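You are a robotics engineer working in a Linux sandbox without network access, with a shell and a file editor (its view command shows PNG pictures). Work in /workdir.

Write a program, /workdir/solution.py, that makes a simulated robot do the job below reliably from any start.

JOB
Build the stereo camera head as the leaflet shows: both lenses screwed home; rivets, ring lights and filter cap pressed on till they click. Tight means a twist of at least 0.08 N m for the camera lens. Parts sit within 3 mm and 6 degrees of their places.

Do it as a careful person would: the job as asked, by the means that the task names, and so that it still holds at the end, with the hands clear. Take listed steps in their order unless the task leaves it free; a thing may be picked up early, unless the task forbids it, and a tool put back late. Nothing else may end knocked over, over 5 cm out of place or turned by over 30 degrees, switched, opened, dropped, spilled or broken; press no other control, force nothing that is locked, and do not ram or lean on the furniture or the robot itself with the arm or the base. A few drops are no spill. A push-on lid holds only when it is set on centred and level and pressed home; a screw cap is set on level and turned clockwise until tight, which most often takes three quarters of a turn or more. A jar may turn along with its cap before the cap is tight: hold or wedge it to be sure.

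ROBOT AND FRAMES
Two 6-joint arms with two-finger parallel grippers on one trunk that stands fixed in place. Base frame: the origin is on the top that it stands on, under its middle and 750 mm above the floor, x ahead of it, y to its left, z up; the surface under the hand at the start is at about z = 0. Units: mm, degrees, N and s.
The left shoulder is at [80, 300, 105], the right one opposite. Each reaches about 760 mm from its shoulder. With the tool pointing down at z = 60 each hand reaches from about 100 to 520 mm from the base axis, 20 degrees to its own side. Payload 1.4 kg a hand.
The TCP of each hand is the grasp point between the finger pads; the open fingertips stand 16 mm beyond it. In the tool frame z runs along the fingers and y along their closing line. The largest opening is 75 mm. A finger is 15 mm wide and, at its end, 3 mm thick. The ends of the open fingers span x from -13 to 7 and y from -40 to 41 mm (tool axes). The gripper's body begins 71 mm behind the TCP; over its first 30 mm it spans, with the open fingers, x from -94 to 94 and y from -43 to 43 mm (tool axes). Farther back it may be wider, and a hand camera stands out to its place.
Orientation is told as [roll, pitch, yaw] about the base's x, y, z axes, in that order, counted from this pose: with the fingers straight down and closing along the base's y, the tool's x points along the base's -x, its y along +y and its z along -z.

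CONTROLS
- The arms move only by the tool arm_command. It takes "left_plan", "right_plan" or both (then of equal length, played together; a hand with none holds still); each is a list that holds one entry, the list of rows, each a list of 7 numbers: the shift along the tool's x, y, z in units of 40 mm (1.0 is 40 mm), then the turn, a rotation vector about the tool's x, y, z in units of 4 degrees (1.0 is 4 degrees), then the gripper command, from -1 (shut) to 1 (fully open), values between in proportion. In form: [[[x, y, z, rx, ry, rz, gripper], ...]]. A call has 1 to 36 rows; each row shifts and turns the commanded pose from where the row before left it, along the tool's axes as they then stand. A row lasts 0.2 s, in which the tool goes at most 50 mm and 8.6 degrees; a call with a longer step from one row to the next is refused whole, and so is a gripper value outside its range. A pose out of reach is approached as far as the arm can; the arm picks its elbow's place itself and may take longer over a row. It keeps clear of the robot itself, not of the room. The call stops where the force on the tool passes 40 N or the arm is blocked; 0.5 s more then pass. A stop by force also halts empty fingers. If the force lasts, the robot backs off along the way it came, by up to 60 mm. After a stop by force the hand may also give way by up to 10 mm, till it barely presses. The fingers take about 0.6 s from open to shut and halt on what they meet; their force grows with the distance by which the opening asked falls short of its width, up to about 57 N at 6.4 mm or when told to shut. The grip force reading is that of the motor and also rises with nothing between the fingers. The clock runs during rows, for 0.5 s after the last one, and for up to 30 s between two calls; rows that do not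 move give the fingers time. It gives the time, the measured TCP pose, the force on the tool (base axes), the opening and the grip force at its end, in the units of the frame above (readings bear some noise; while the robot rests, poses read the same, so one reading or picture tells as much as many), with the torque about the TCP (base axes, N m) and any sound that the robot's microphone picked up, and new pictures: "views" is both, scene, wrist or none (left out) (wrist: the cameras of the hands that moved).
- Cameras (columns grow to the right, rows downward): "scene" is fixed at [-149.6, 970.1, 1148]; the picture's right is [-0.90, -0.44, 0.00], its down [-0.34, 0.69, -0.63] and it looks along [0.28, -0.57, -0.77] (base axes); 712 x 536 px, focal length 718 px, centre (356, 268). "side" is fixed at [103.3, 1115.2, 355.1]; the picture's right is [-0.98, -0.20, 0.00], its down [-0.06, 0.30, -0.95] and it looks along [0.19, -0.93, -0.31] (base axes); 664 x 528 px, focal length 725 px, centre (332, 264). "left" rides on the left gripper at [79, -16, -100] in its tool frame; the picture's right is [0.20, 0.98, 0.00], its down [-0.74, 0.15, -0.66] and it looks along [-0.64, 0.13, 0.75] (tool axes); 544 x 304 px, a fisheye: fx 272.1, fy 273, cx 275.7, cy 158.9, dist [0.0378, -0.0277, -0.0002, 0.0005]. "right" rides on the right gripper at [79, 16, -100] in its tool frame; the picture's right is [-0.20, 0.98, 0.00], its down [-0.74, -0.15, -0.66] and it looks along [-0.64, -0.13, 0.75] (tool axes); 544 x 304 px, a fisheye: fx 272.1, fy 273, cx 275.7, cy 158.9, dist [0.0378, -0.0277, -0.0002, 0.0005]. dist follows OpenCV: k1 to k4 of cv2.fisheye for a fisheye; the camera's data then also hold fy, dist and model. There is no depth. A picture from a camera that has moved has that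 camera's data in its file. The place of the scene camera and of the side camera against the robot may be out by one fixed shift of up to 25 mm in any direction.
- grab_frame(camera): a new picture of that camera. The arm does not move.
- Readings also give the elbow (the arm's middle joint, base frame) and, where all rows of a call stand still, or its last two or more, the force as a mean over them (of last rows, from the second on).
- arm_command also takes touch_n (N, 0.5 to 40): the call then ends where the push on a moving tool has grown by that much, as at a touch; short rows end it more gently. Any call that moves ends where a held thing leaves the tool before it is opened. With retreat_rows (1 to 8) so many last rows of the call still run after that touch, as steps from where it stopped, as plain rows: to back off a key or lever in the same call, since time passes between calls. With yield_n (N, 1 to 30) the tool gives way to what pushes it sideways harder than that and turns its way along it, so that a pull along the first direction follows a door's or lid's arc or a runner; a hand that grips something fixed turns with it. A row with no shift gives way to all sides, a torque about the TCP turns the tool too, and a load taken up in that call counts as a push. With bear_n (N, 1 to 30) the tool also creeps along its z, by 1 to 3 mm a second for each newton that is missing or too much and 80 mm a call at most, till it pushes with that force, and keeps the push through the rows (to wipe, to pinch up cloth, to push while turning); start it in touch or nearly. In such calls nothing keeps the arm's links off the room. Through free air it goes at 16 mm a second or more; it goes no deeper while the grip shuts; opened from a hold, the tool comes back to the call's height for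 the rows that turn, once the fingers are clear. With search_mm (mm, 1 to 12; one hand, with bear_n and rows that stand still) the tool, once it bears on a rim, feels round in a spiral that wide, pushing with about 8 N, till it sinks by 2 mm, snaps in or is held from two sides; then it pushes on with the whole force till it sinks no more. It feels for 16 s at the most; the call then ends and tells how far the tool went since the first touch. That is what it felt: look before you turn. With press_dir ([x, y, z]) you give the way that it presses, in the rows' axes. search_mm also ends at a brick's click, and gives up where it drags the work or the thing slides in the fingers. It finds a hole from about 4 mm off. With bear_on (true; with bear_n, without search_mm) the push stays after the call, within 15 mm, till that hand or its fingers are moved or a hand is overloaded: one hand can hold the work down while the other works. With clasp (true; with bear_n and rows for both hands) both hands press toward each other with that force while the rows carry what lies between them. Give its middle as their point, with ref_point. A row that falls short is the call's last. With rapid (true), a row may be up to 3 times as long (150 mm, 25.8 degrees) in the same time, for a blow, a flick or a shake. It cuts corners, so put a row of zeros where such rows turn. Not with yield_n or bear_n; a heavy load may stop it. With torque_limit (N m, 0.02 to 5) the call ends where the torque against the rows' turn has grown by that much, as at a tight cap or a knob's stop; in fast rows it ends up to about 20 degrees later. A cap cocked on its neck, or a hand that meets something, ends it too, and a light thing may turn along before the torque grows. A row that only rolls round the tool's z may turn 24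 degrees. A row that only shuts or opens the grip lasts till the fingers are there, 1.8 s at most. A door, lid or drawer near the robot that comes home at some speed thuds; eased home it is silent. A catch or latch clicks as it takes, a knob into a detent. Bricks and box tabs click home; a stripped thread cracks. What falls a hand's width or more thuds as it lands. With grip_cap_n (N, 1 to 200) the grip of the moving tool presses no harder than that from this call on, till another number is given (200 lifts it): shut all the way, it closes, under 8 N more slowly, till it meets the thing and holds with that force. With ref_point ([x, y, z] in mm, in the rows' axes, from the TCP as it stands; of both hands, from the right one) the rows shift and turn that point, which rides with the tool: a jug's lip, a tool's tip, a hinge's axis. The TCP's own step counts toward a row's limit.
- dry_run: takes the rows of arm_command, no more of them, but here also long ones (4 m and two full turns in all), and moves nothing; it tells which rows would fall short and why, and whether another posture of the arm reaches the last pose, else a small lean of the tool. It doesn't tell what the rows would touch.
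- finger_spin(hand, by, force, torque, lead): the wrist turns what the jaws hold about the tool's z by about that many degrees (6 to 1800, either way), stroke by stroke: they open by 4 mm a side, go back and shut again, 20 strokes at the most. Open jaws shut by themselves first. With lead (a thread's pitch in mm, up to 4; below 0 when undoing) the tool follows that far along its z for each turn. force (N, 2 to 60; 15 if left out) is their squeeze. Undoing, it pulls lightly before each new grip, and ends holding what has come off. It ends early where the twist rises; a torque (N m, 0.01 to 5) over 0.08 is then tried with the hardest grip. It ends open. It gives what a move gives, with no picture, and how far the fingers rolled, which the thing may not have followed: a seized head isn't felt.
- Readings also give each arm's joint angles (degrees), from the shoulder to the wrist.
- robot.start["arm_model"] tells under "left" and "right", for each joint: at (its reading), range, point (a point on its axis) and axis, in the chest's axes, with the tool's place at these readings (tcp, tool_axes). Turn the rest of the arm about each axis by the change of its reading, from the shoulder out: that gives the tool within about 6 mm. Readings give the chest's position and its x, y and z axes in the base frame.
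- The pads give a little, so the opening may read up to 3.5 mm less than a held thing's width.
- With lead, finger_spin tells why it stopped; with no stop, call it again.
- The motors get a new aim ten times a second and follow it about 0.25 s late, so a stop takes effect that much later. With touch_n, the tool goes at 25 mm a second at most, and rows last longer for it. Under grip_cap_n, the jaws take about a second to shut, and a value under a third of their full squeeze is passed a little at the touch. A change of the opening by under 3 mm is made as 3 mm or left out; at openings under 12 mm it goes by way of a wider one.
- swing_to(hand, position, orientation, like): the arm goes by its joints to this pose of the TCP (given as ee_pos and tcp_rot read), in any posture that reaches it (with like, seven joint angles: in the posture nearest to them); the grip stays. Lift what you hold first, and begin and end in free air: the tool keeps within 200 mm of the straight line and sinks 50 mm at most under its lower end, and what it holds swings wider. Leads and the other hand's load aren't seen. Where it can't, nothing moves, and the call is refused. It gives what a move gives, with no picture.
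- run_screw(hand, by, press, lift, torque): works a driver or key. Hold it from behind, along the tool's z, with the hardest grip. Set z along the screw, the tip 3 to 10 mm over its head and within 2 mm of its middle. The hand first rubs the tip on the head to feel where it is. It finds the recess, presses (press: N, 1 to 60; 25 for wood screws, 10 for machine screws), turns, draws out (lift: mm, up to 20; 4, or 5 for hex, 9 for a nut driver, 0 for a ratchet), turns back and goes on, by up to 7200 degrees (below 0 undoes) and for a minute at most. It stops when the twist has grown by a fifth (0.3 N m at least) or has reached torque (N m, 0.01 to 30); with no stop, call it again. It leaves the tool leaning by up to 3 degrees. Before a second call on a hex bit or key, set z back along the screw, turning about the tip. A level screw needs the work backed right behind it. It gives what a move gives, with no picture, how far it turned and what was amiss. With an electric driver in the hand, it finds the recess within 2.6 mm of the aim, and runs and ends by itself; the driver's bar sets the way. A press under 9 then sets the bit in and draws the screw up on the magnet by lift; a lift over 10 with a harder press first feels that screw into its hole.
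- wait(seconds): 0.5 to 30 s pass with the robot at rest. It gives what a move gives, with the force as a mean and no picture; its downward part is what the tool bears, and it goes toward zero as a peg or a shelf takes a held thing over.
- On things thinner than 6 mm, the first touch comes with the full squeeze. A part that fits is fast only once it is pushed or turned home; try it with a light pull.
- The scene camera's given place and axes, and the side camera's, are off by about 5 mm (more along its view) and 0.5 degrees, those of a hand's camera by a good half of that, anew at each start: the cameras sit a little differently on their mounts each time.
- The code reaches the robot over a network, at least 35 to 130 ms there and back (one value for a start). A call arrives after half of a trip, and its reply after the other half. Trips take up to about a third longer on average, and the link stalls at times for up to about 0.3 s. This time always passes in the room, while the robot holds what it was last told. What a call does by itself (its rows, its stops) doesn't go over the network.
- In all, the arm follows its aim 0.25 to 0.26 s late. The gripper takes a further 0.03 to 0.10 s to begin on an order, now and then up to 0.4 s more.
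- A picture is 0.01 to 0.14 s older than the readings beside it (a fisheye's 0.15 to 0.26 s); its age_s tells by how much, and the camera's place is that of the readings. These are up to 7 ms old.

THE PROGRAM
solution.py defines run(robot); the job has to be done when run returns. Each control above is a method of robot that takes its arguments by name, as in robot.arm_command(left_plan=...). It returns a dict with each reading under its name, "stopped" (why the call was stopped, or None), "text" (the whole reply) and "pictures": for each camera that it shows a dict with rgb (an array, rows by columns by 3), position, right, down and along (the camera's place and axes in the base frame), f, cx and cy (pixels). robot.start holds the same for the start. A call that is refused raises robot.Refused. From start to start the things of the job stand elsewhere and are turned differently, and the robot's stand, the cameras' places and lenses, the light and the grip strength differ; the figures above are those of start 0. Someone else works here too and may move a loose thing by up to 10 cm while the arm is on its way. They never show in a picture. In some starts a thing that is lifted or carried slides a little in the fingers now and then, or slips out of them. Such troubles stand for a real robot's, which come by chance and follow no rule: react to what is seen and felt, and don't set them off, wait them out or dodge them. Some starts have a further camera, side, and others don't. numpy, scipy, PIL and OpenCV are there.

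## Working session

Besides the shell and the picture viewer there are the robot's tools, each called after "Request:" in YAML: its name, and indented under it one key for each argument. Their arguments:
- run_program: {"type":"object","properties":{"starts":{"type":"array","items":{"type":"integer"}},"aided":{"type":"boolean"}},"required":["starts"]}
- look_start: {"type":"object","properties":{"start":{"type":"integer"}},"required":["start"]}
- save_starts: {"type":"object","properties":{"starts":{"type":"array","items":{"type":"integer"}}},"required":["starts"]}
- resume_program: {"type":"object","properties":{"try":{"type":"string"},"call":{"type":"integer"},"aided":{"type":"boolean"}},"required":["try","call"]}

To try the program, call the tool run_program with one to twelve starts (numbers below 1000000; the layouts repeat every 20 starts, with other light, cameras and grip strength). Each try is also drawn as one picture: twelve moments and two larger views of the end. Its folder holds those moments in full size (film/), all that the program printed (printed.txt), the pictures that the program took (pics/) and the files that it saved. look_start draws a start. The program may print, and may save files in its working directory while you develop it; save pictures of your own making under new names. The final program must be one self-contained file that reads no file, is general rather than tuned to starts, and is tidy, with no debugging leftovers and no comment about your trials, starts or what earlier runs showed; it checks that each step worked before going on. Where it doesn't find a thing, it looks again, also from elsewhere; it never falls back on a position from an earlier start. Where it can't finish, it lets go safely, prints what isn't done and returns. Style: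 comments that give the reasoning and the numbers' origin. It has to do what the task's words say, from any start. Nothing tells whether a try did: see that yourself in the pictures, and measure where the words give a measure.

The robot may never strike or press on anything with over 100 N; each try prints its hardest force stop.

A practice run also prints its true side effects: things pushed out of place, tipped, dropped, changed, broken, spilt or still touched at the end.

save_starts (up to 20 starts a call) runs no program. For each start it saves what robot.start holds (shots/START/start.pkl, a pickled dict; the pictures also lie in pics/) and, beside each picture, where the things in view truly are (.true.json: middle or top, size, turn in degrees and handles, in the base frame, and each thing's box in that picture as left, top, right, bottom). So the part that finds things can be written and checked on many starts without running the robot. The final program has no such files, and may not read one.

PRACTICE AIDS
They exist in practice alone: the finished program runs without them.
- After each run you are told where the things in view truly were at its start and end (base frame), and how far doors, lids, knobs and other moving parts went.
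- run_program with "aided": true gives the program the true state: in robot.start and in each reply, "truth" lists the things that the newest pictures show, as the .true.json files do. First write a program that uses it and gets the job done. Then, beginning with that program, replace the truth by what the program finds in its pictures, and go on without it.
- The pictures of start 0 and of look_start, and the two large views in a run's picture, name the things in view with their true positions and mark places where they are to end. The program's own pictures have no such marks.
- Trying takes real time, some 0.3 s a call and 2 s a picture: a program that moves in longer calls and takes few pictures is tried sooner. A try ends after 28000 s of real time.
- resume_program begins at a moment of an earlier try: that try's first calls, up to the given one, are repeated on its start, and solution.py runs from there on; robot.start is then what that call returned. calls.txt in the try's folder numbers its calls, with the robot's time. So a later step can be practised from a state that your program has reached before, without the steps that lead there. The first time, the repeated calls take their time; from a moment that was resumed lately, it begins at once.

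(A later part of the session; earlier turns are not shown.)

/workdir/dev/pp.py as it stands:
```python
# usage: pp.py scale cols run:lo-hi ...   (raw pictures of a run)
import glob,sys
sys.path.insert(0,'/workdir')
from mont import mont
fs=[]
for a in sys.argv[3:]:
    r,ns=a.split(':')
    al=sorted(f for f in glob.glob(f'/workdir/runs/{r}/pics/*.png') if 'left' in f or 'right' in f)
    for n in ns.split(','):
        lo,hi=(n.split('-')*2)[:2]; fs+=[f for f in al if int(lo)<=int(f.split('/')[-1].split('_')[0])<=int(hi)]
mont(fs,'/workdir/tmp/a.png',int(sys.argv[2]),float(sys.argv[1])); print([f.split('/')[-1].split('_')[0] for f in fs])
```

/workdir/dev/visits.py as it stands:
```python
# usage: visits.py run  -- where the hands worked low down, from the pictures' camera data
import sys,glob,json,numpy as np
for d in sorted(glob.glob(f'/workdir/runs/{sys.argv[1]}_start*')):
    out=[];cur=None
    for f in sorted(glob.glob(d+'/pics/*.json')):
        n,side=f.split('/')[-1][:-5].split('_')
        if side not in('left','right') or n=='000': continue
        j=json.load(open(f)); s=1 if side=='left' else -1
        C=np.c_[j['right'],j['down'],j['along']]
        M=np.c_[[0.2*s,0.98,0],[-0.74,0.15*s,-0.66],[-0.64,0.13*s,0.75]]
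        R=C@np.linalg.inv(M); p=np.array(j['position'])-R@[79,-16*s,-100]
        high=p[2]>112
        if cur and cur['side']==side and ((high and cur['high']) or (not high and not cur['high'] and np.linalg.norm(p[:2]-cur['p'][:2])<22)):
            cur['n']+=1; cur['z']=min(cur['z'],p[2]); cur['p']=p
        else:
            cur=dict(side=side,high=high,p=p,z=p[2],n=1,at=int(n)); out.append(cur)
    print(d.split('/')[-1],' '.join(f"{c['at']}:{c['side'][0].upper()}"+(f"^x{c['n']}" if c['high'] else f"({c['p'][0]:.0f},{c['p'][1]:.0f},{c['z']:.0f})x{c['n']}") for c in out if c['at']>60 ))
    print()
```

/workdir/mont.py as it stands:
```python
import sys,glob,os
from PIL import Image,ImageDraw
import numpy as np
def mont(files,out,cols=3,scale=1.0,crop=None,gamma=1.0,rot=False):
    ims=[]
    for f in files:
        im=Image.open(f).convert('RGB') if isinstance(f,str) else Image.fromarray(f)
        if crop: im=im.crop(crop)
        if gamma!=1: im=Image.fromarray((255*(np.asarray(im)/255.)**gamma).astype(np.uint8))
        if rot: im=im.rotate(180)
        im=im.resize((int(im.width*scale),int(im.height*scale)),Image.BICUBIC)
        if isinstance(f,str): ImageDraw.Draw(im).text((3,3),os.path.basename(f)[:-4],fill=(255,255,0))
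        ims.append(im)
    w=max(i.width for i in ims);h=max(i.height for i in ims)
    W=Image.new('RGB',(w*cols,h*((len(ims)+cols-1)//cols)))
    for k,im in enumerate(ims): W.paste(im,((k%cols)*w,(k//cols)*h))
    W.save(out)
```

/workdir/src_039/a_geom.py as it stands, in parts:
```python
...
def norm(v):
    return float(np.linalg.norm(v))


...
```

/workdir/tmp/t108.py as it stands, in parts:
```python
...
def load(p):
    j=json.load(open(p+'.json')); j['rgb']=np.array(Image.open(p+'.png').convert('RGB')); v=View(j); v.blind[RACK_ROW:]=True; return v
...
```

```bash
cd /workdir; python dev/visits.py 039 | python -c "
import sys,re
for l in sys.stdin:
    if not l.strip(): continue
    w=l.split(); print(w[0],' '.join(w[2:])); print()
" | sed -E 's/[0-9]+:[LR]\^x[0-9]+ ?/^ /g' | cut -c1-1300; cat runs/039_start*/printed.txt | sort | uniq -c; cmp solution.py runs/039_start135/solution.py && echo same
```

```text
039_start120 106:L(314,117,37)x4 117:L(252,22,55)x1 120:L(269,38,55)x1 122:L(216,-59,55)x2 133:L(303,529,27)x4 145:L(208,6,47)x5 164:L(307,619,29)x5 178:L(154,-79,49)x5 198:L(240,514,23)x4 210:L(208,6,50)x5 227:L(244,582,25)x4 238:L(155,-79,53)x4 253:L(244,649,36)x4 263:L(183,-37,49)x6 283:L(359,595,45)x4 296:L(169,-33,100)x1 298:L(213,-57,68)x6 349:R(270,-256,41)x4 360:R(200,73,72)x6 384:R(270,-204,40)x4 394:R(161,-116,66)x6 419:R(270,-152,41)x4 429:R(256,37,70)x5 451:R(269,-101,41)x4 461:R(103,-82,68)x4 478:R(353,-183,31)x4 488:R(207,21,83)x4 ^ 551:R(352,-115,32)x4 562:R(154,-66,82)x5 622:R(351,-251,21)x4 632:R(182,-20,69)x6 656:R(420,-227,21)x4 ^ 669:R(207,22,70)x6 694:R(419,-129,22)x4 ^ 708:R(153,-64,68)x4

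039_start122 103:L(183,175,38)x4 115:L(197,90,55)x2 120:L(205,-6,56)x2 130:L(310,443,26)x4 143:L(268,-16,45)x6 166:L(308,531,27)x5 181:L(181,-65,47)x5 199:L(247,424,23)x4 210:L(268,-15,50)x6 232:L(248,490,23)x5 246:L(182,-64,52)x5 263:L(250,555,32)x4 276:L(225,-39,47)x8 305:L(379,569,39)x5 320:L(220,-33,101)x1 322:L(240,-73,67)x6 354:R(271,-295,39)x4 366:R(282,34,66)x6 398:R(271,-243,40)x4 410:R(154,-111,67)x5 432:R(271,-193,40)x4 444:R(313,-23,66)x5 471:R(270,-142,40)x4 482:R(122,-54,66)x5 508:R(350,-226,33)x4 519:R(263,-17,81)x4 578:R(350,-158,32)x5 590:R(172,-64,80)x5 653:R(355,-288,21)x4 664:R(219,-40,66)x5 ^ 690:R(215,-41,67)x3 702:R(418,-267,22)x4 ^ 718:R(262,-14,67)x4 736:R(416,-174,22)x4 747:R(173,-64,66)x6

039_start123 106:L(211,121,37)x4 117:L(211,58,55)x2 121:L(213,-4,55)x2 132:L(348,365,42)x4 145:L(209,116,44)x2 154:L(298,346,25)x4 166:L(272,-26,45)x4 182:L(301,435,25)x4 193:L(182,-61,46)x5 210:L(237,398,21)x4 221:L(273,-27,48)x5 ^ 277:L(233,333,20)x4 289:L(182,-61,49)x5 307:L(238,461,29)x4 318:L(226,-45,46)x5 335:L(247,188,21)x4 345:L(230,-52,95)x1 347:L(212,-6,63)x5 380:R(267,-425,41)x4 391:R(292,23,69)x9 497:R(271,-373,41)x4 509:R(144,-101,68)x5 528:R(274,-321,40)x4 539:R(316,-38,68)x5 566:R(277,-271,40)x4 576:R(120,-38,69)x5 600:R(354,-361,31)x4 611:R(272,-23,81)x5 673:R(359,-291,31)x4 684:R(173,-57,81)x5 752:R(347,-425,22)x5 765:R(217,-38,69)x6 786:R(414,-410,25)x5 ^ 804:R(266,-20,68)x3 819:R(423,-310,23)x4 ^ 833:R(171,-56,69)x3

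039_start126 106:L(236,116,38)x5 122:L(218,52,57)x2 126:L(202,-11,57)x2 137:L(431,544,37)x4 150:L(201,110,46)x2 159:L(303,428,26)x4 171:L(262,-35,46)x4 187:L(309,518,26)x4 198:L(169,-68,47)x5 215:L(242,416,23)x4 226:L(261,-34,51)x4 242:L(245,481,23)x4 254:L(170,-68,51)x5 273:L(249,546,30)x4 285:L(217,-50,48)x5 301:L(243,178,23)x4 313:L(219,-58,97)x1 315:L(202,-13,66)x4 334:R(264,-298,42)x4 345:R(293,3,69)x5 367:R(266,-250,41)x4 378:R(144,-119,68)x5 398:R(269,-203,42)x4 409:R(313,-56,68)x6 436:R(272,-155,42)x4 448:R(126,-59,70)x4 470:R(347,-236,30)x4 480:R(267,-42,79)x5 543:R(352,-173,31)x4 554:R(175,-73,80)x6 626:R(343,-296,21)x4 636:R(217,-59,67)x6 ^ 667:R(218,-59,69)x3 680:R(412,-280,23)x4 ^ 693:R(265,-42,68)x4 710:R(416,-189,22)x4 ^ 723:R(170,-78,68)x4

039_start127 105:L(174,82,37)x4 115:L(151,32,54)x2 120:L(124,-26,56)x2 132:L(265,410,38)x4 146:L(303,192,46)x2 ^ 159:L(295,559,28)x5 174:L(184,12,46)x5 190:L(295,467,28)x4 201:L(156,-85,48)x5 217:L(232,518,24)x5 232:L(183,13,50)x5 248:L(234,450,23)x5 262:L(156,-85,51)x4 276:L(227,586,33)x5 293:L(167,-38,45)x5 309:L(219,192,22)x4 319:L(175,-41,98)x1 321:L(126,-29,66)x5 352:R(264,-148,41)x4 364:R(165,79,72)x6 390:R(264,-201,40)x5 405:R(183,-113,66)x5 431:R(265,-253,39)x4 442:R(229,63,68)x6 469:R(265,-305,39)x5 483:R(118,-96,69)x5 508:R(347,-165,33)x4 519:R(186,32,84)x4 ^ 585:R(348,-235,32)x4 597:R(162,-67,82)x6 674:R(347,-297,22)x4 685:R(173,-16,68)x5 705:R(411,-180,22)x4 ^ 718:R(187,29,70)x3 734:R(414,-277,22)x5 ^ 751:R(161,-67,68)x3

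039_start128 105:L(264,121,40)x4 116:L(218,41,59)x2 120:L(185,-24,59)x2 131:L(336,499,34)x4 143:L(227,158,47)x2 ^ 159:L(309,322,25)x4 172:L(247,-40,47)x4 186:L(305,415,25)x4 199:L(160,-89,49)x5 219:L(245,370,22)x4 231:L(247,-37,51)x6 250:L(248,302,21)x5 264:L(159,-87,53)x5 281:L(240,436,30)x4 292:L(203,-61,48)x6 316:L(226,159,25)x4 328:L(196,-53,105)x1 330:L(219,-95,72)x6 366:R(265,-250,40)x4 378:R(276,14,65)x6 402:R(268,-299,41)x4 414:R(153,-131,69)x9 458:R(271,-347,41)x4 470:R(309,-41,67)x5 496:R(275,-396,40)x4 507:R(123,-73,67)x6 533:R(349,-259,32)x4 545:R(265,-29,81)x6 615:R(351,-324,32)x4 626:R(175,-83,79)x5 702:R(354,-382,20)x5 716:R(215,-59,67)x6 ^ 748:R(216,-59,67)x4 763:R(414,-265,22)x4 ^ 778:R(258,-34,67)x5 800:R(417,-358,20)x4 ^ 816:R(173,-83,66)x5

039_start129 106:L(200,69,39)x4 116:L(155,22,57)x2 121:L(116,-19,57)x2 133:L(357,406,42)x4 146:L(247,175,46)x2 155:L(298,420,26)x4 166:L(172,21,46)x6 187:L(306,327,25)x4 199:L(149,-76,48)x5 217:L(241,373,22)x4 228:L(172,22,50)x5 ^ 268:L(242,305,22)x4 279:L(149,-76,52)x5 296:L(234,438,30)x4 307:L(159,-25,47)x5 327:L(247,175,23)x4 338:L(147,-24,101)x1 341:L(198,-33,67)x5 374:R(265,-253,39)x4 385:R(146,77,69)x13 451:R(268,-304,37)x5 465:R(176,-111,68)x5 485:R(266,-355,39)x4 497:R(212,65,69)x5 520:R(265,-407,39)x4 531:R(110,-99,68)x5 551:R(349,-269,31)x5 565:R(171,32,83)x5 636:R(347,-336,29)x6 652:R(153,-69,81)x6 729:R(347,-402,21)x4 741:R(161,-18,68)x5 762:R(414,-281,22)x4 ^ 775:R(171,31,68)x5 798:R(414,-382,21)x4 809:R(150,-68,65)x4

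039_start130 105:L(288,128,39)x4 117:L(258,43,57)x1 120:L(221,45,60)x1 122:L(189,-40,60)x2 133:L(298,499,28)x4 146:L(161,-103,49)x5 164:L(312,407,25)x5 ^ 197:L(303,76,17)x6 216:L(251,-50,53)x5 237:L(243,453,24)x4 249:L(163,-102,54)x6 274:L(253,382,22)x4 286:L(250,-50,50)x6 311:L(227,522,34)x4 323:L(207,-77,50)x6 346:L(352,463,42)x4 358:L(197,-67,102)x1 361:L(221,-112,78)x5 ^ 386:R(260,-184,39)x4 398:R(157,-137,64)x8 439:R(261,-233,38)x4 450:R(284,10,65)x9 493:R(260,-282,39)x4 505:R(127,-82,66)x6 531:R(259,-331,37)x5 545:R(313,-46,65)x5 566:R(339,-200,30)x5 578:R(177,-91,78)x6 650:R(341,-263,30)x5 664:R(267,-36,78)x6 754:R(342,-324,20)x4 765:R(220,-65,69)x6 ^ 795:R(220,-66,65)x3 808:R(407,-210,21)x4 820:R(176,-90,66)x5 840:R(409,-303,22)x4 851:R(263,-39,66)x7

039_start131 106:L(251,88,38)x4 117:L(189,12,56)x1 119:L(178,50,55)x1 121:L(117,-19,55)x2 133:L(300,419,39)x4 147:L(301,200,47)x2 156:L(299,455,27)x4 169:L(174,20,44)x5 184:L(298,546,28)x4 197:L(152,-78,48)x4 211:L(235,439,22)x4 223:L(174,21,49)x5 243:L(236,506,23)x5 258:L(150,-77,52)x5 278:L(233,576,30)x4 291:L(161,-30,48)x5 310:L(220,200,23)x4 322:L(169,-32,101)x1 324:L(118,-19,69)x6 359:R(260,-140,42)x4 371:R(151,76,75)x4 390:R(261,-191,41)x4 400:R(176,-114,68)x6 428:R(266,-240,40)x4 440:R(214,65,73)x6 467:R(266,-293,41)x4 479:R(114,-99,69)x5 506:R(342,-151,34)x4 517:R(175,28,86)x6 588:R(344,-217,33)x4 598:R(154,-65,84)x6 670:R(347,-280,19)x6 686:R(166,-16,71)x5 706:R(407,-161,22)x5 ^ 722:R(177,33,72)x4 741:R(414,-256,22)x4 ^ 754:R(154,-69,69)x4

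039_start132 107:L(238,88,41)x4 119:L(202,7,58)x1 121:L(232,40,57)x1 123:L(204,-42,57)x2 134:L(301,578,29)x4 146:L(175,17,46)x6 169:L(305,485,25)x5 184:L(155,-83,48)x5 202:L(242,536,24)x4 213:L(176,16,51)x5 230:L(243,468,22)x5 244:L(153,-84,53)x6 266:L(234,603,33)x4 278:L(163,-37,48)x6 302:L(363,588,42)x4 313:L(150,-38,102)x1 316:L(204,-43,70)x4 334:R(269,-264,38)x5 347:R(150,79,72)x5 369:R(269,-212,39)x4 380:R(185,-113,67)x6 412:R(270,-160,39)x4 423:R(215,68,69)x6 448:R(270,-112,40)x4 459:R(119,-100,67)x4 474:R(351,-195,32)x4 486:R(177,33,83)x6 558:R(353,-128,32)x5 572:R(159,-67,80)x6 638:R(348,-259,20)x4 649:R(167,-17,68)x5 671:R(416,-240,22)x5 ^ 687:R(176,33,69)x4 705:R(418,-142,19)x5 719:R(158,-67,66)x4

039_start133 ^ 108:L(272,101,38)x5 123:L(221,2,58)x1 125:L(276,-8,56)x1 128:L(231,-100,62)x2 138:L(306,574,29)x4 151:L(163,-91,49)x6 171:L(307,482,27)x5 186:L(253,-43,47)x4 201:L(241,532,24)x4 212:L(164,-90,52)x5 229:L(245,465,24)x4 241:L(255,-42,51)x5 260:L(240,602,33)x4 273:L(211,-65,48)x5 292:L(355,533,41)x5 307:L(201,-56,102)x1 309:L(225,-99,72)x5 328:R(263,-322,39)x5 342:R(154,-118,71)x4 359:R(264,-269,40)x4 369:R(280,24,70)x6 395:R(266,-218,40)x4 405:R(122,-59,70)x6 437:R(267,-164,42)x4 447:R(312,-35,69)x6 470:R(348,-251,32)x4 480:R(173,-70,84)x5 ^ 556:R(347,-181,34)x4 568:R(263,-23,82)x5 628:R(343,-314,21)x4 638:R(220,-48,69)x5 658:R(412,-294,21)x5 ^ 672:R(172,-70,70)x4 690:R(413,-196,24)x4 ^ 706:R(262,-26,69)x4

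039_start135 105:L(180,175,39)x4 116:L(157,97,58)x2 121:L(131,-1,58)x2 132:L(301,605,28)x4 145:L(189,32,46)x5 163:L(299,516,28)x4 175:L(155,-61,47)x5 191:L(239,499,23)x4 203:L(186,32,50)x5 223:L(239,563,24)x5 238:L(152,-62,51)x4 251:L(237,630,34)x4 264:L(169,-11,47)x5 281:L(370,537,42)x4 294:L(158,-13,98)x1 296:L(205,-24,67)x6 332:R(257,-239,39)x4 344:R(160,91,70)x6 372:R(261,-184,40)x4 383:R(165,-104,67)x6 411:R(261,-135,41)x4 422:R(223,67,70)x6 449:R(260,-84,40)x5 464:R(100,-82,67)x6 491:R(343,-170,32)x4 501:R(178,35,83)x6 573:R(341,-101,31)x5 588:R(147,-53,82)x5 ^ 660:R(342,-234,21)x4 671:R(162,-5,67)x6 696:R(408,-214,23)x4 ^ 709:R(179,40,70)x4 ^ 736:R(408,-116,21)x5 750:R(147,-52,67)x5

     12 The camera head is built.
same
```

View /workdir/runs/039_start133/film.png

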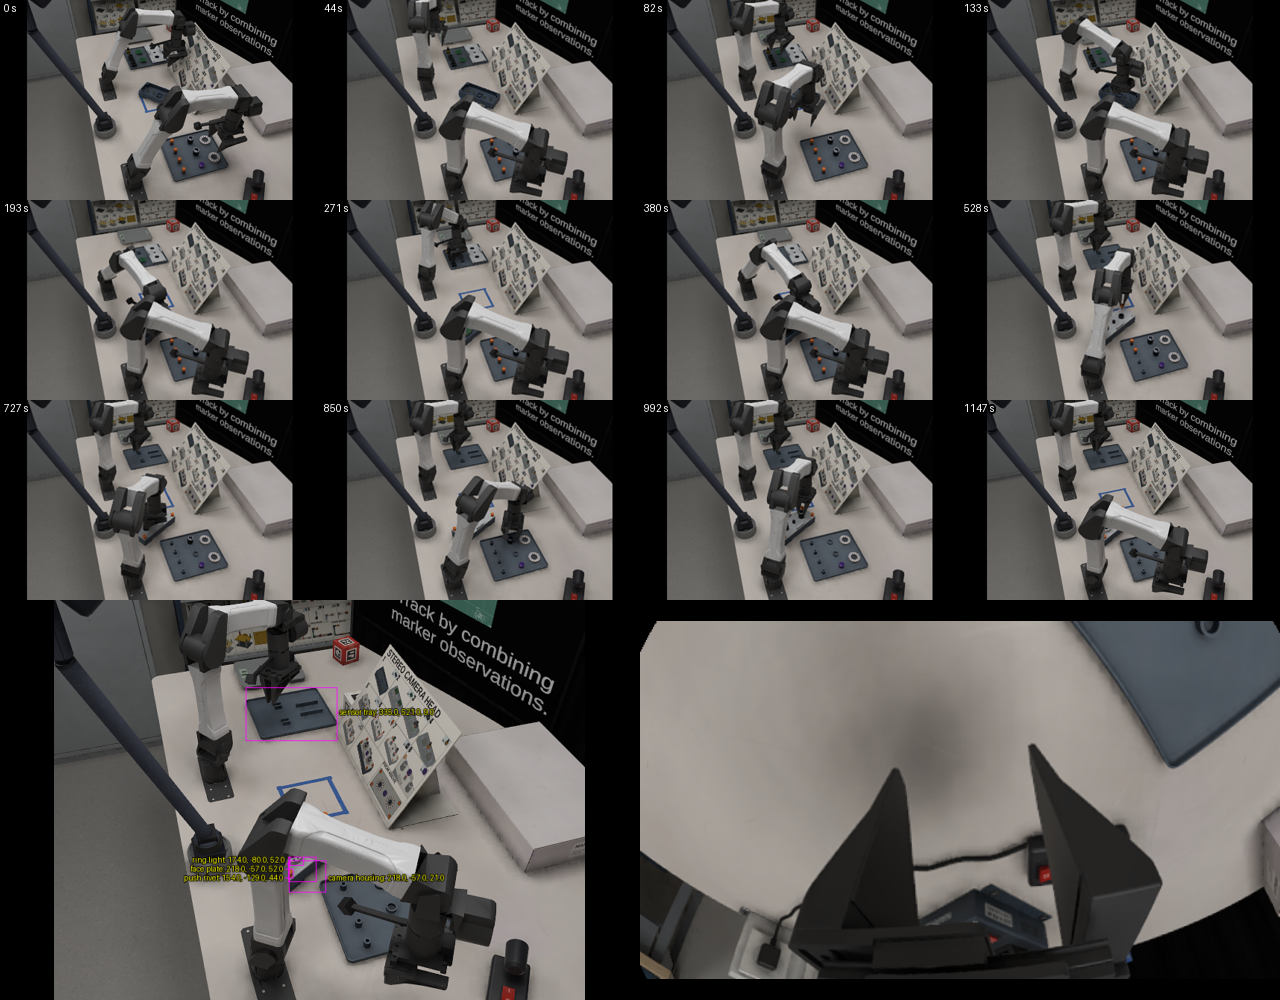

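```bash
cd /workdir; python dev/visits.py 039 | grep -E "start(123|129|130|133|135)" | grep -o -E "start[0-9]+|[0-9]+:[LR]\^x[0-9]+" | tr '\n' ' '; echo; ls runs/039_start130/pics | grep png | awk -F_ '$1>=160 && $1<=220' | tr '\n' ' '; python dev/pp.py 0.6 4 039_start130:164-235; cp tmp/a.png tmp/a130.png; python dev/pp.py 0.6 4 039_start133:165-260; cp tmp/a.png tmp/a133.png
cat > tmp/measure.py <<'E'
import numpy as np
D={
120:((182,-32,59),dict(proj=[(183,-32,39,149)],plate=[(182,-31,52,-121)],board=[(156,-75,28,-121),(209,11,28,-122)],mount=[(156,-74,42,-123),(208,11,42,-122)],rivet=[(107,-92,44),(257,28,44),(163,-126,44),(202,62,44)],lens=[(156,-74,65),(208,11,65)],ring=[(156,-74,52),(208,11,52)],cap=[(183,-32,54)])),
122:((219,-46,-151),dict(proj=[(219,-46,39,120)],plate=[(220,-46,52,29)],board=[(176,-71,28,-152),(263,-21,28,-149)],mount=[(176,-71,42,-152),(263,-21,42,-150)],rivet=[(125,-62,44),(314,-30,44),(157,-119,44),(282,27,44)],lens=[(176,-71,65),(263,-21,65)],ring=[(176,-70,52),(263,-21,52)],cap=[(219,-46,54)])),
123:((223,-44,-159),dict(proj=[(223,-44,39,-159)],plate=[(223,-44,52,-160)],board=[(176,-61,28,-159),(270,-26,28,-159)],mount=[(270,-26,42,-159),(176,-61,42,-161)],rivet=[(127,-45,44),(319,-42,44),(150,-106,44),(296,19,44)],lens=[(176,-61,65),(270,-26,65)],ring=[(176,-61,52),(270,-26,52)],cap=[(223,-44,54)])),
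126:((214,-51,20),dict(proj=[(215,-51,39,110)],plate=[(214,-51,52,20)],board=[(167,-67,28,-162),(262,-34,28,-161)],mount=[(167,-68,42,-162),(262,-33,42,-162)],rivet=[(118,-50,44),(310,-51,44),(140,-112,44),(288,10,44)],lens=[(167,-68,65),(262,-33,65)],ring=[(167,-67,52),(261,-34,52)],cap=[(215,-51,54)])),
127:((177,-26,76),dict(proj=[(177,-25,39,76)],plate=[(178,-25,52,-104)],board=[(190,22,28,-104),(165,-75,28,-105)],mount=[(190,23,42,-105),(165,-74,42,-106)],rivet=[(168,70,44),(187,-121,44),(231,54,44),(124,-105,44)],lens=[(190,23,65),(165,-74,65)],ring=[(190,23,52),(165,-74,52)],cap=[(177,-25,54)])),
128:((209,-54,-151),dict(proj=[(209,-53,39,-151)],plate=[(209,-53,52,-151)],board=[(166,-78,28,-152),(253,-29,28,-151)],mount=[(253,-29,42,-151),(165,-78,42,-152)],rivet=[(272,19,44),(146,-126,44),(304,-38,44),(114,-69,44)],lens=[(253,-29,65),(165,-78,65)],ring=[(253,-29,52),(166,-78,52)],cap=[(209,-53,54)])),
129:((165,-23,-101),dict(proj=[(165,-23,39,169)],plate=[(165,-22,52,-102)],board=[(175,26,28,-103),(155,-71,28,-100)],mount=[(175,26,42,-102),(155,-72,42,-103)],rivet=[(151,72,44),(179,-118,44),(215,60,44),(115,-105,44)],lens=[(175,26,65),(155,-72,65)],ring=[(175,27,52),(155,-71,52)],cap=[(165,-23,54)])),
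130:((217,-61,29),dict(proj=[(217,-61,39,119)],plate=[(218,-60,52,29)],board=[(174,-85,28,-152),(261,-36,28,-149)],mount=[(174,-85,42,-153),(261,-36,42,-150)],rivet=[(154,-133,44),(280,12,44),(123,-77,44),(312,-44,44)],lens=[(174,-85,65),(261,-36,65)],ring=[(174,-85,52),(261,-36,52)],cap=[(217,-61,54)])),
131:((164,-19,-102),dict(proj=[(164,-19,39,78)],plate=[(164,-19,52,78)],board=[(154,-67,28,-102),(175,30,28,-102)],mount=[(154,-68,42,-104),(175,31,42,-103)],rivet=[(151,77,44),(177,-114,44),(215,63,44),(114,-100,44)],lens=[(175,31,65),(154,-68,65)],ring=[(174,30,52),(154,-68,52)],cap=[(164,-19,54)])),
132:((170,-22,80),dict(proj=[(169,-21,39,80)],plate=[(169,-22,52,80)],board=[(179,28,28,-100),(161,-71,28,-102)],mount=[(178,27,42,-102),(161,-71,42,-102)],rivet=[(122,-105,44),(217,62,44),(186,-116,44),(153,73,44)],lens=[(161,-71,65),(178,27,65)],ring=[(161,-71,52),(177,27,52)],cap=[(169,-21,54)])),
133:((218,-57,-152),dict(proj=[(218,-57,39,118)],plate=[(218,-57,52,29)],board=[(262,-33,28,-151)],mount=[(173,-81,42,-153),(262,-33,42,-151)],rivet=[(313,-42,44),(123,-71,44),(282,15,44),(154,-129,44)],lens=[(262,-33,65),(173,-81,65)],ring=[(262,-33,52),(174,-80,52)],cap=[(218,-57,54)])),
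135:((168,-18,71),dict(proj=[(167,-17,39,71)],plate=[(168,-17,52,71)],board=[(184,29,28,-110),(151,-66,28,-110)],mount=[(151,-64,42,-111),(184,30,42,-110)],rivet=[(107,-93,44),(228,57,44),(169,-114,44),(166,78,44)],lens=[(151,-64,65),(184,30,65)],ring=[(151,-64,52),(184,30,52)],cap=[(167,-17,54)]))}
N=dict(proj=(0,0,39),plate=(0,0,52),board=(50,0,28),mount=(50,0,42),rivet=(90.6,32.5,44),lens=(50,0,65),ring=(50,0,52),cap=(0,0,54))
for s,((x,y,a),P) in D.items():
    c,n=np.cos(np.radians(a)),np.sin(np.radians(a)); e=[];t=[]
    for k,L in P.items():
        for p in L:
            d=np.array([[c,n],[-n,c]])@[p[0]-x,p[1]-y]; e.append(np.linalg.norm(np.r_[abs(d),p[2]]-N[k]))
            if len(p)>3: t.append(abs((p[3]-a+45)%90-45))
    print(s,len(e),'worst %.1f mm, %d deg'%(max(e),max(t)))
E
python tmp/measure.py
```

```text
start123 65:R^x11 241:L^x11 800:R^x1 830:R^x1 start129 64:R^x11 245:L^x7 772:R^x1 start130 64:R^x11 184:L^x4 380:L^x1 793:R^x1 start133 63:R^x11 104:L^x1 553:R^x1 670:R^x1 702:R^x1 start135 63:R^x11 656:R^x1 706:R^x1 729:R^x2 
160_left.png 164_left.png 166_left.png 169_left.png 173_left.png 176_left.png 184_left.png 187_left.png 190_left.png 194_left.png 197_left.png 199_left.png 202_left.png 206_left.png 209_left.png 212_left.png 216_left.png 220_left.png ['164', '166', '169', '173', '176', '184', '187', '190', '194', '197', '199', '202', '206', '209', '212', '216', '220', '225', '229', '233']
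['168', '171', '173', '177', '179', '182', '186', '190', '193', '198', '201', '203', '206', '209', '212', '214', '218', '221', '225', '229', '231', '234', '237', '241', '244', '247', '252', '256', '260']
120 15 worst 1.3 mm, 2 deg
122 15 worst 1.6 mm, 2 deg
123 15 worst 1.1 mm, 2 deg
126 15 worst 1.5 mm, 2 deg
127 15 worst 1.4 mm, 2 deg
128 15 worst 1.0 mm, 1 deg
129 15 worst 1.2 mm, 2 deg
130 15 worst 1.5 mm, 2 deg
131 15 worst 1.2 mm, 2 deg
132 15 worst 1.7 mm, 2 deg
133 14 worst 1.2 mm, 1 deg
135 15 worst 1.5 mm, 2 deg
```

View /workdir/tmp/a130.png

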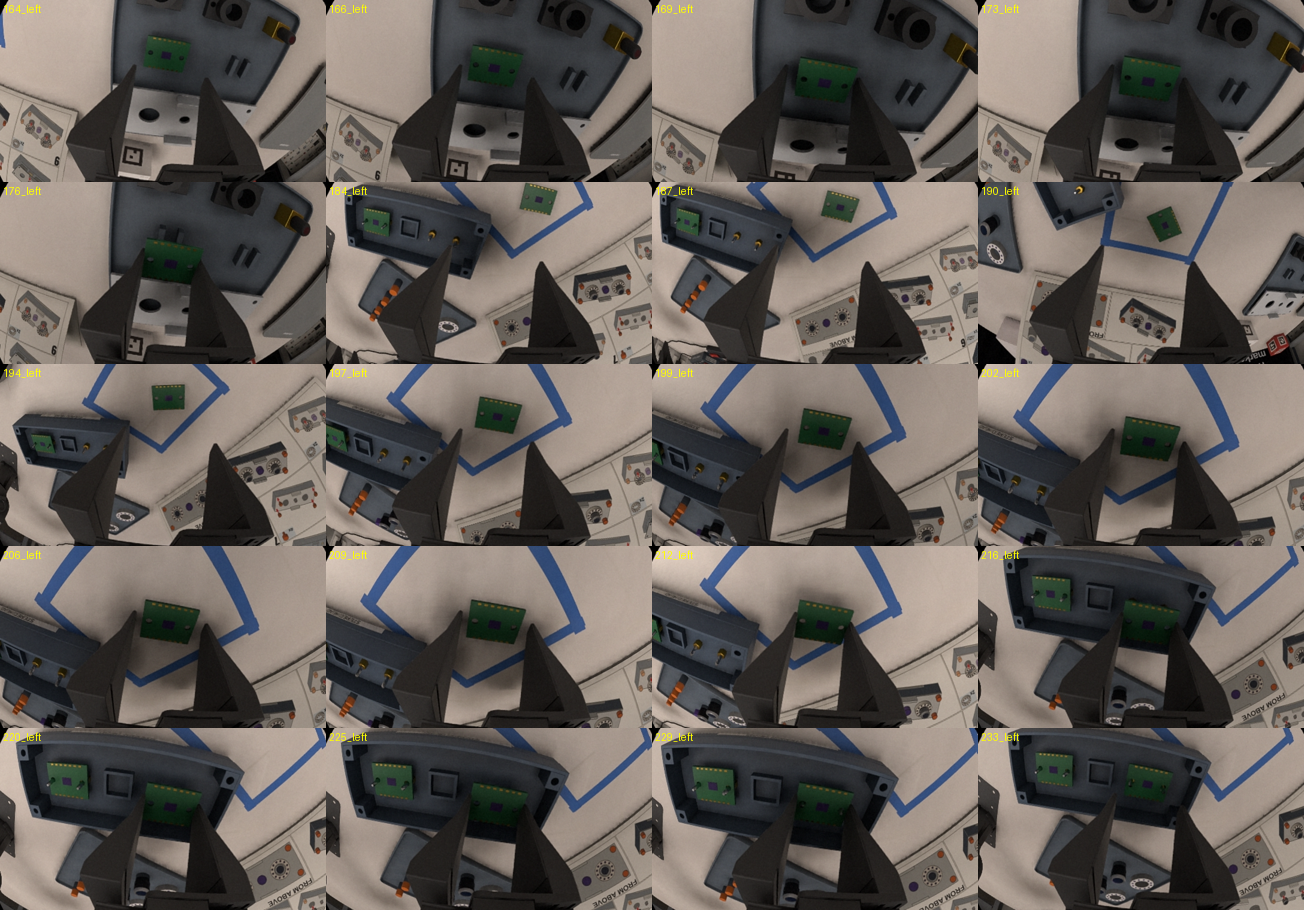

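View /workdir/tmp/a133.png

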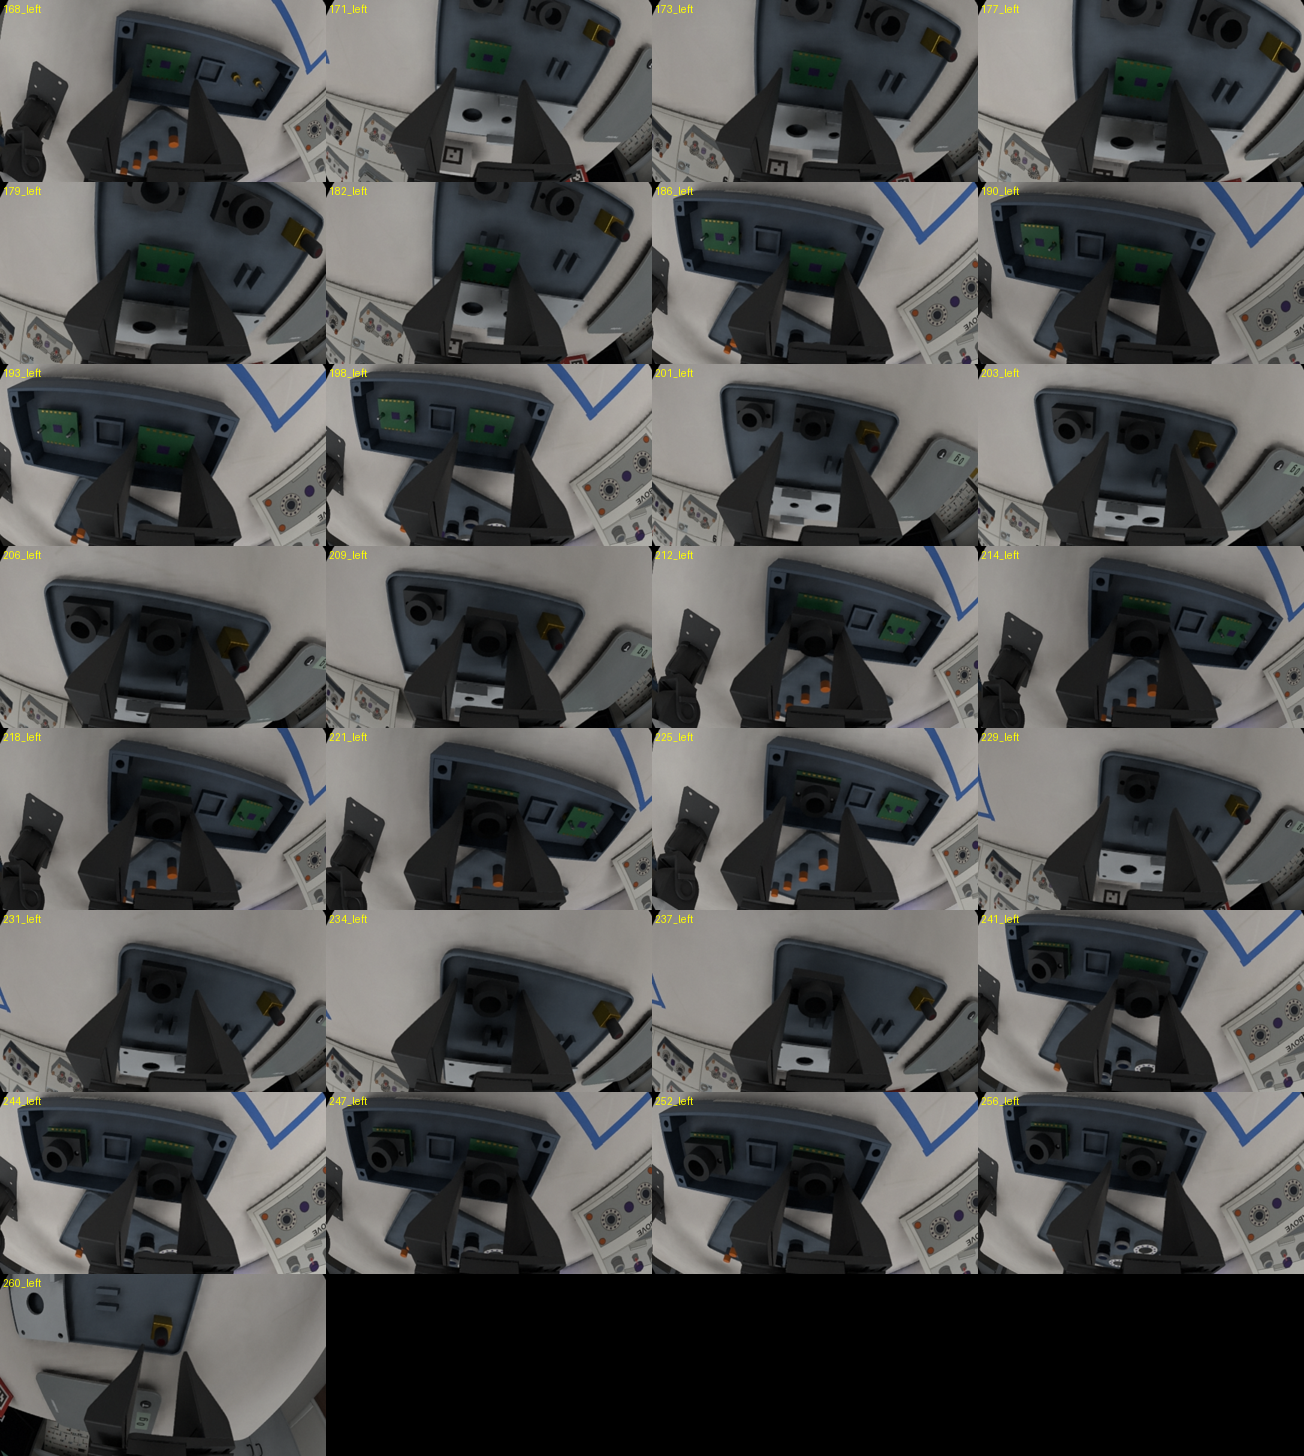

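```bash
cd /workdir; python dev/pp.py 0.55 4 039_start123:228-288; cp tmp/a.png tmp/a123.png; python dev/pp.py 0.55 4 039_start129:234-278; cp tmp/a.png tmp/a129.png; python - <<'E'
import json,glob
for f in glob.glob('/workdir/shots/0/pics/*scene*.true.json'):
    for t in json.load(open(f)) if isinstance(json.load(open(f)),list) else json.load(open(f)).get('things',[]): print({k:t[k] for k in t if k in('name','centre','goal','place')})
E
```

```text
['230', '234', '238', '241', '245', '248', '251', '254', '257', '261', '264', '267', '270', '274', '277', '279', '282', '285']
['234', '238', '242', '245', '248', '252', '255', '258', '261', '264', '268', '270', '273', '276']
{'name': 'camera housing', 'centre': [296.0, 160.0, 21.0]}
{'name': 'dot projector', 'centre': [246.0, 643.0, 25.0]}
{'name': 'face plate', 'centre': [398.0, 579.0, 28.0]}
{'name': 'sensor board', 'centre': [306.0, 616.0, 18.0]}
{'name': 'lens mount', 'centre': [242.0, 579.0, 17.0]}
{'name': 'sensor board', 'centre': [301.0, 526.0, 18.0]}
{'name': 'lens mount', 'centre': [238.0, 513.0, 17.0]}
{'name': 'push rivet', 'centre': [270.0, -108.0, 21.0]}
{'name': 'push rivet', 'centre': [269.0, -158.0, 21.0]}
{'name': 'push rivet', 'centre': [269.0, -208.0, 21.0]}
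{'name': 'push rivet', 'centre': [268.0, -258.0, 21.0]}
{'name': 'camera lens', 'centre': [352.0, -124.0, 22.0]}
{'name': 'camera lens', 'centre': [351.0, -190.0, 22.0]}
{'name': 'ring light', 'centre': [418.0, -137.0, 10.0]}
{'name': 'ring light', 'centre': [417.0, -233.0, 10.0]}
{'name': 'filter cap', 'centre': [350.0, -252.0, 12.0]}
```

View /workdir/tmp/a123.png

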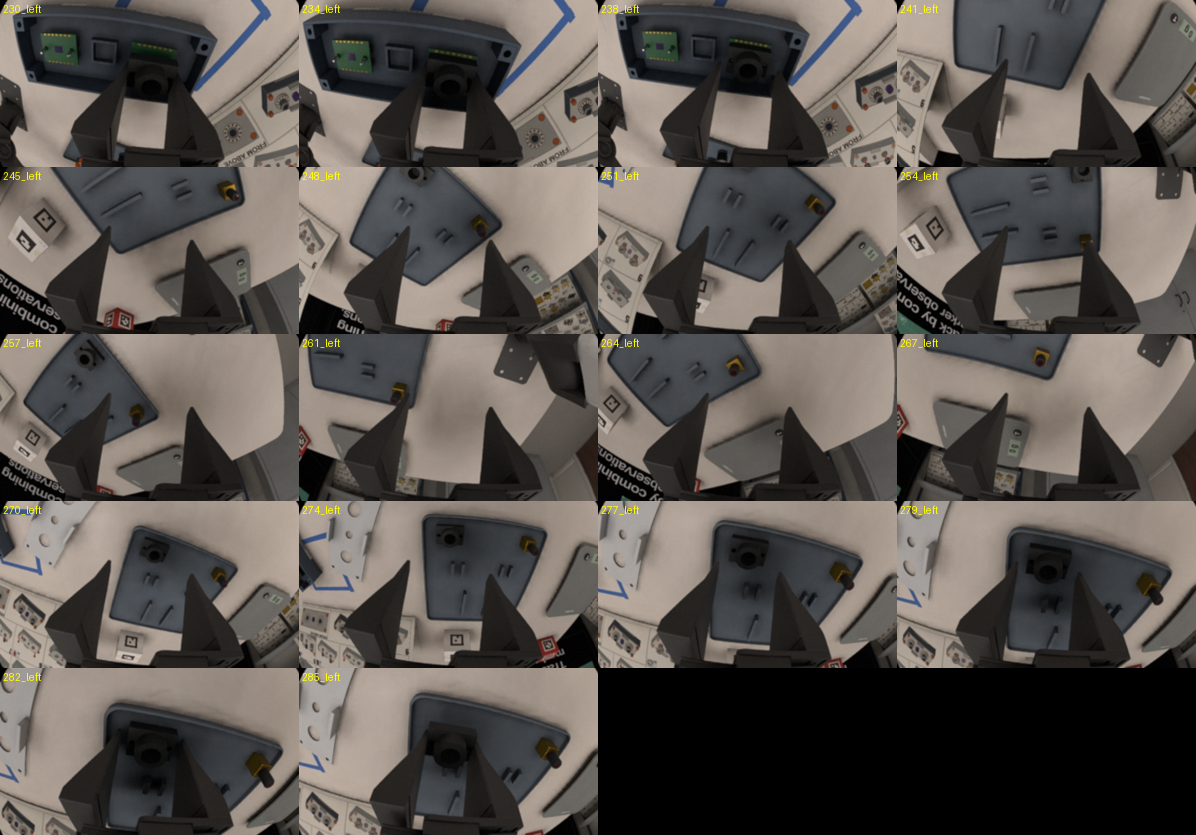

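View /workdir/tmp/a129.png

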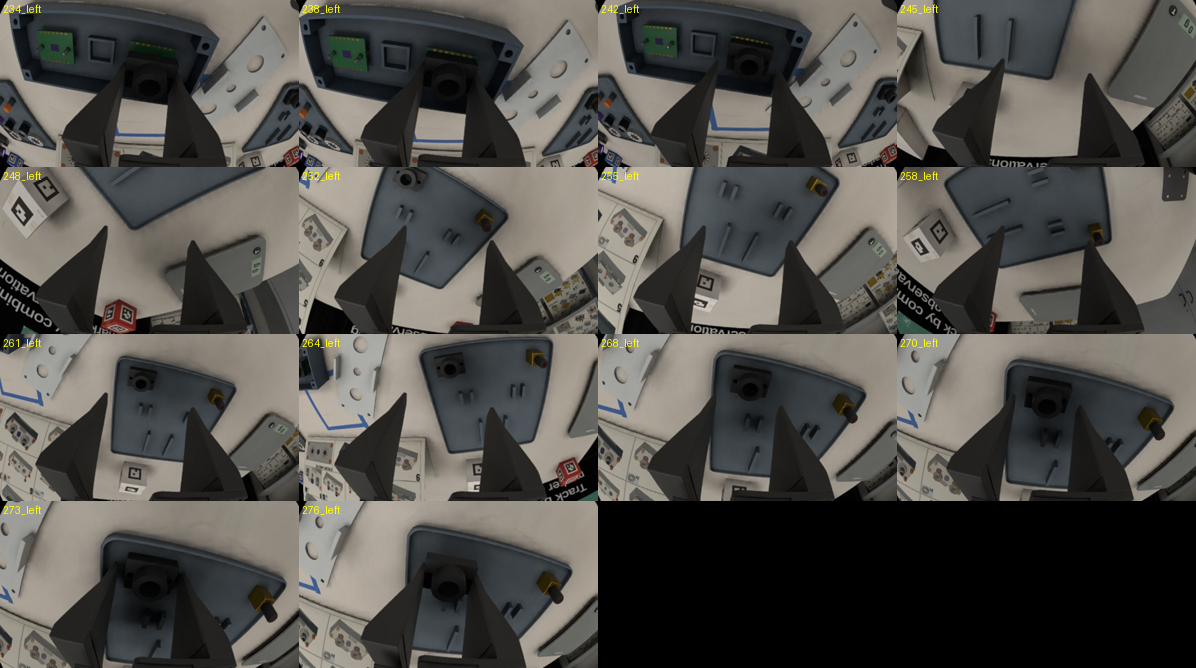

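View /workdir/start0/pics/000_scene.png

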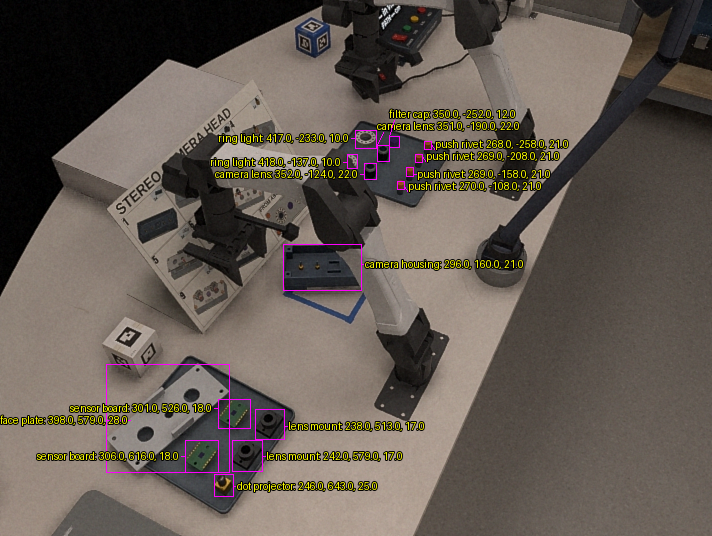

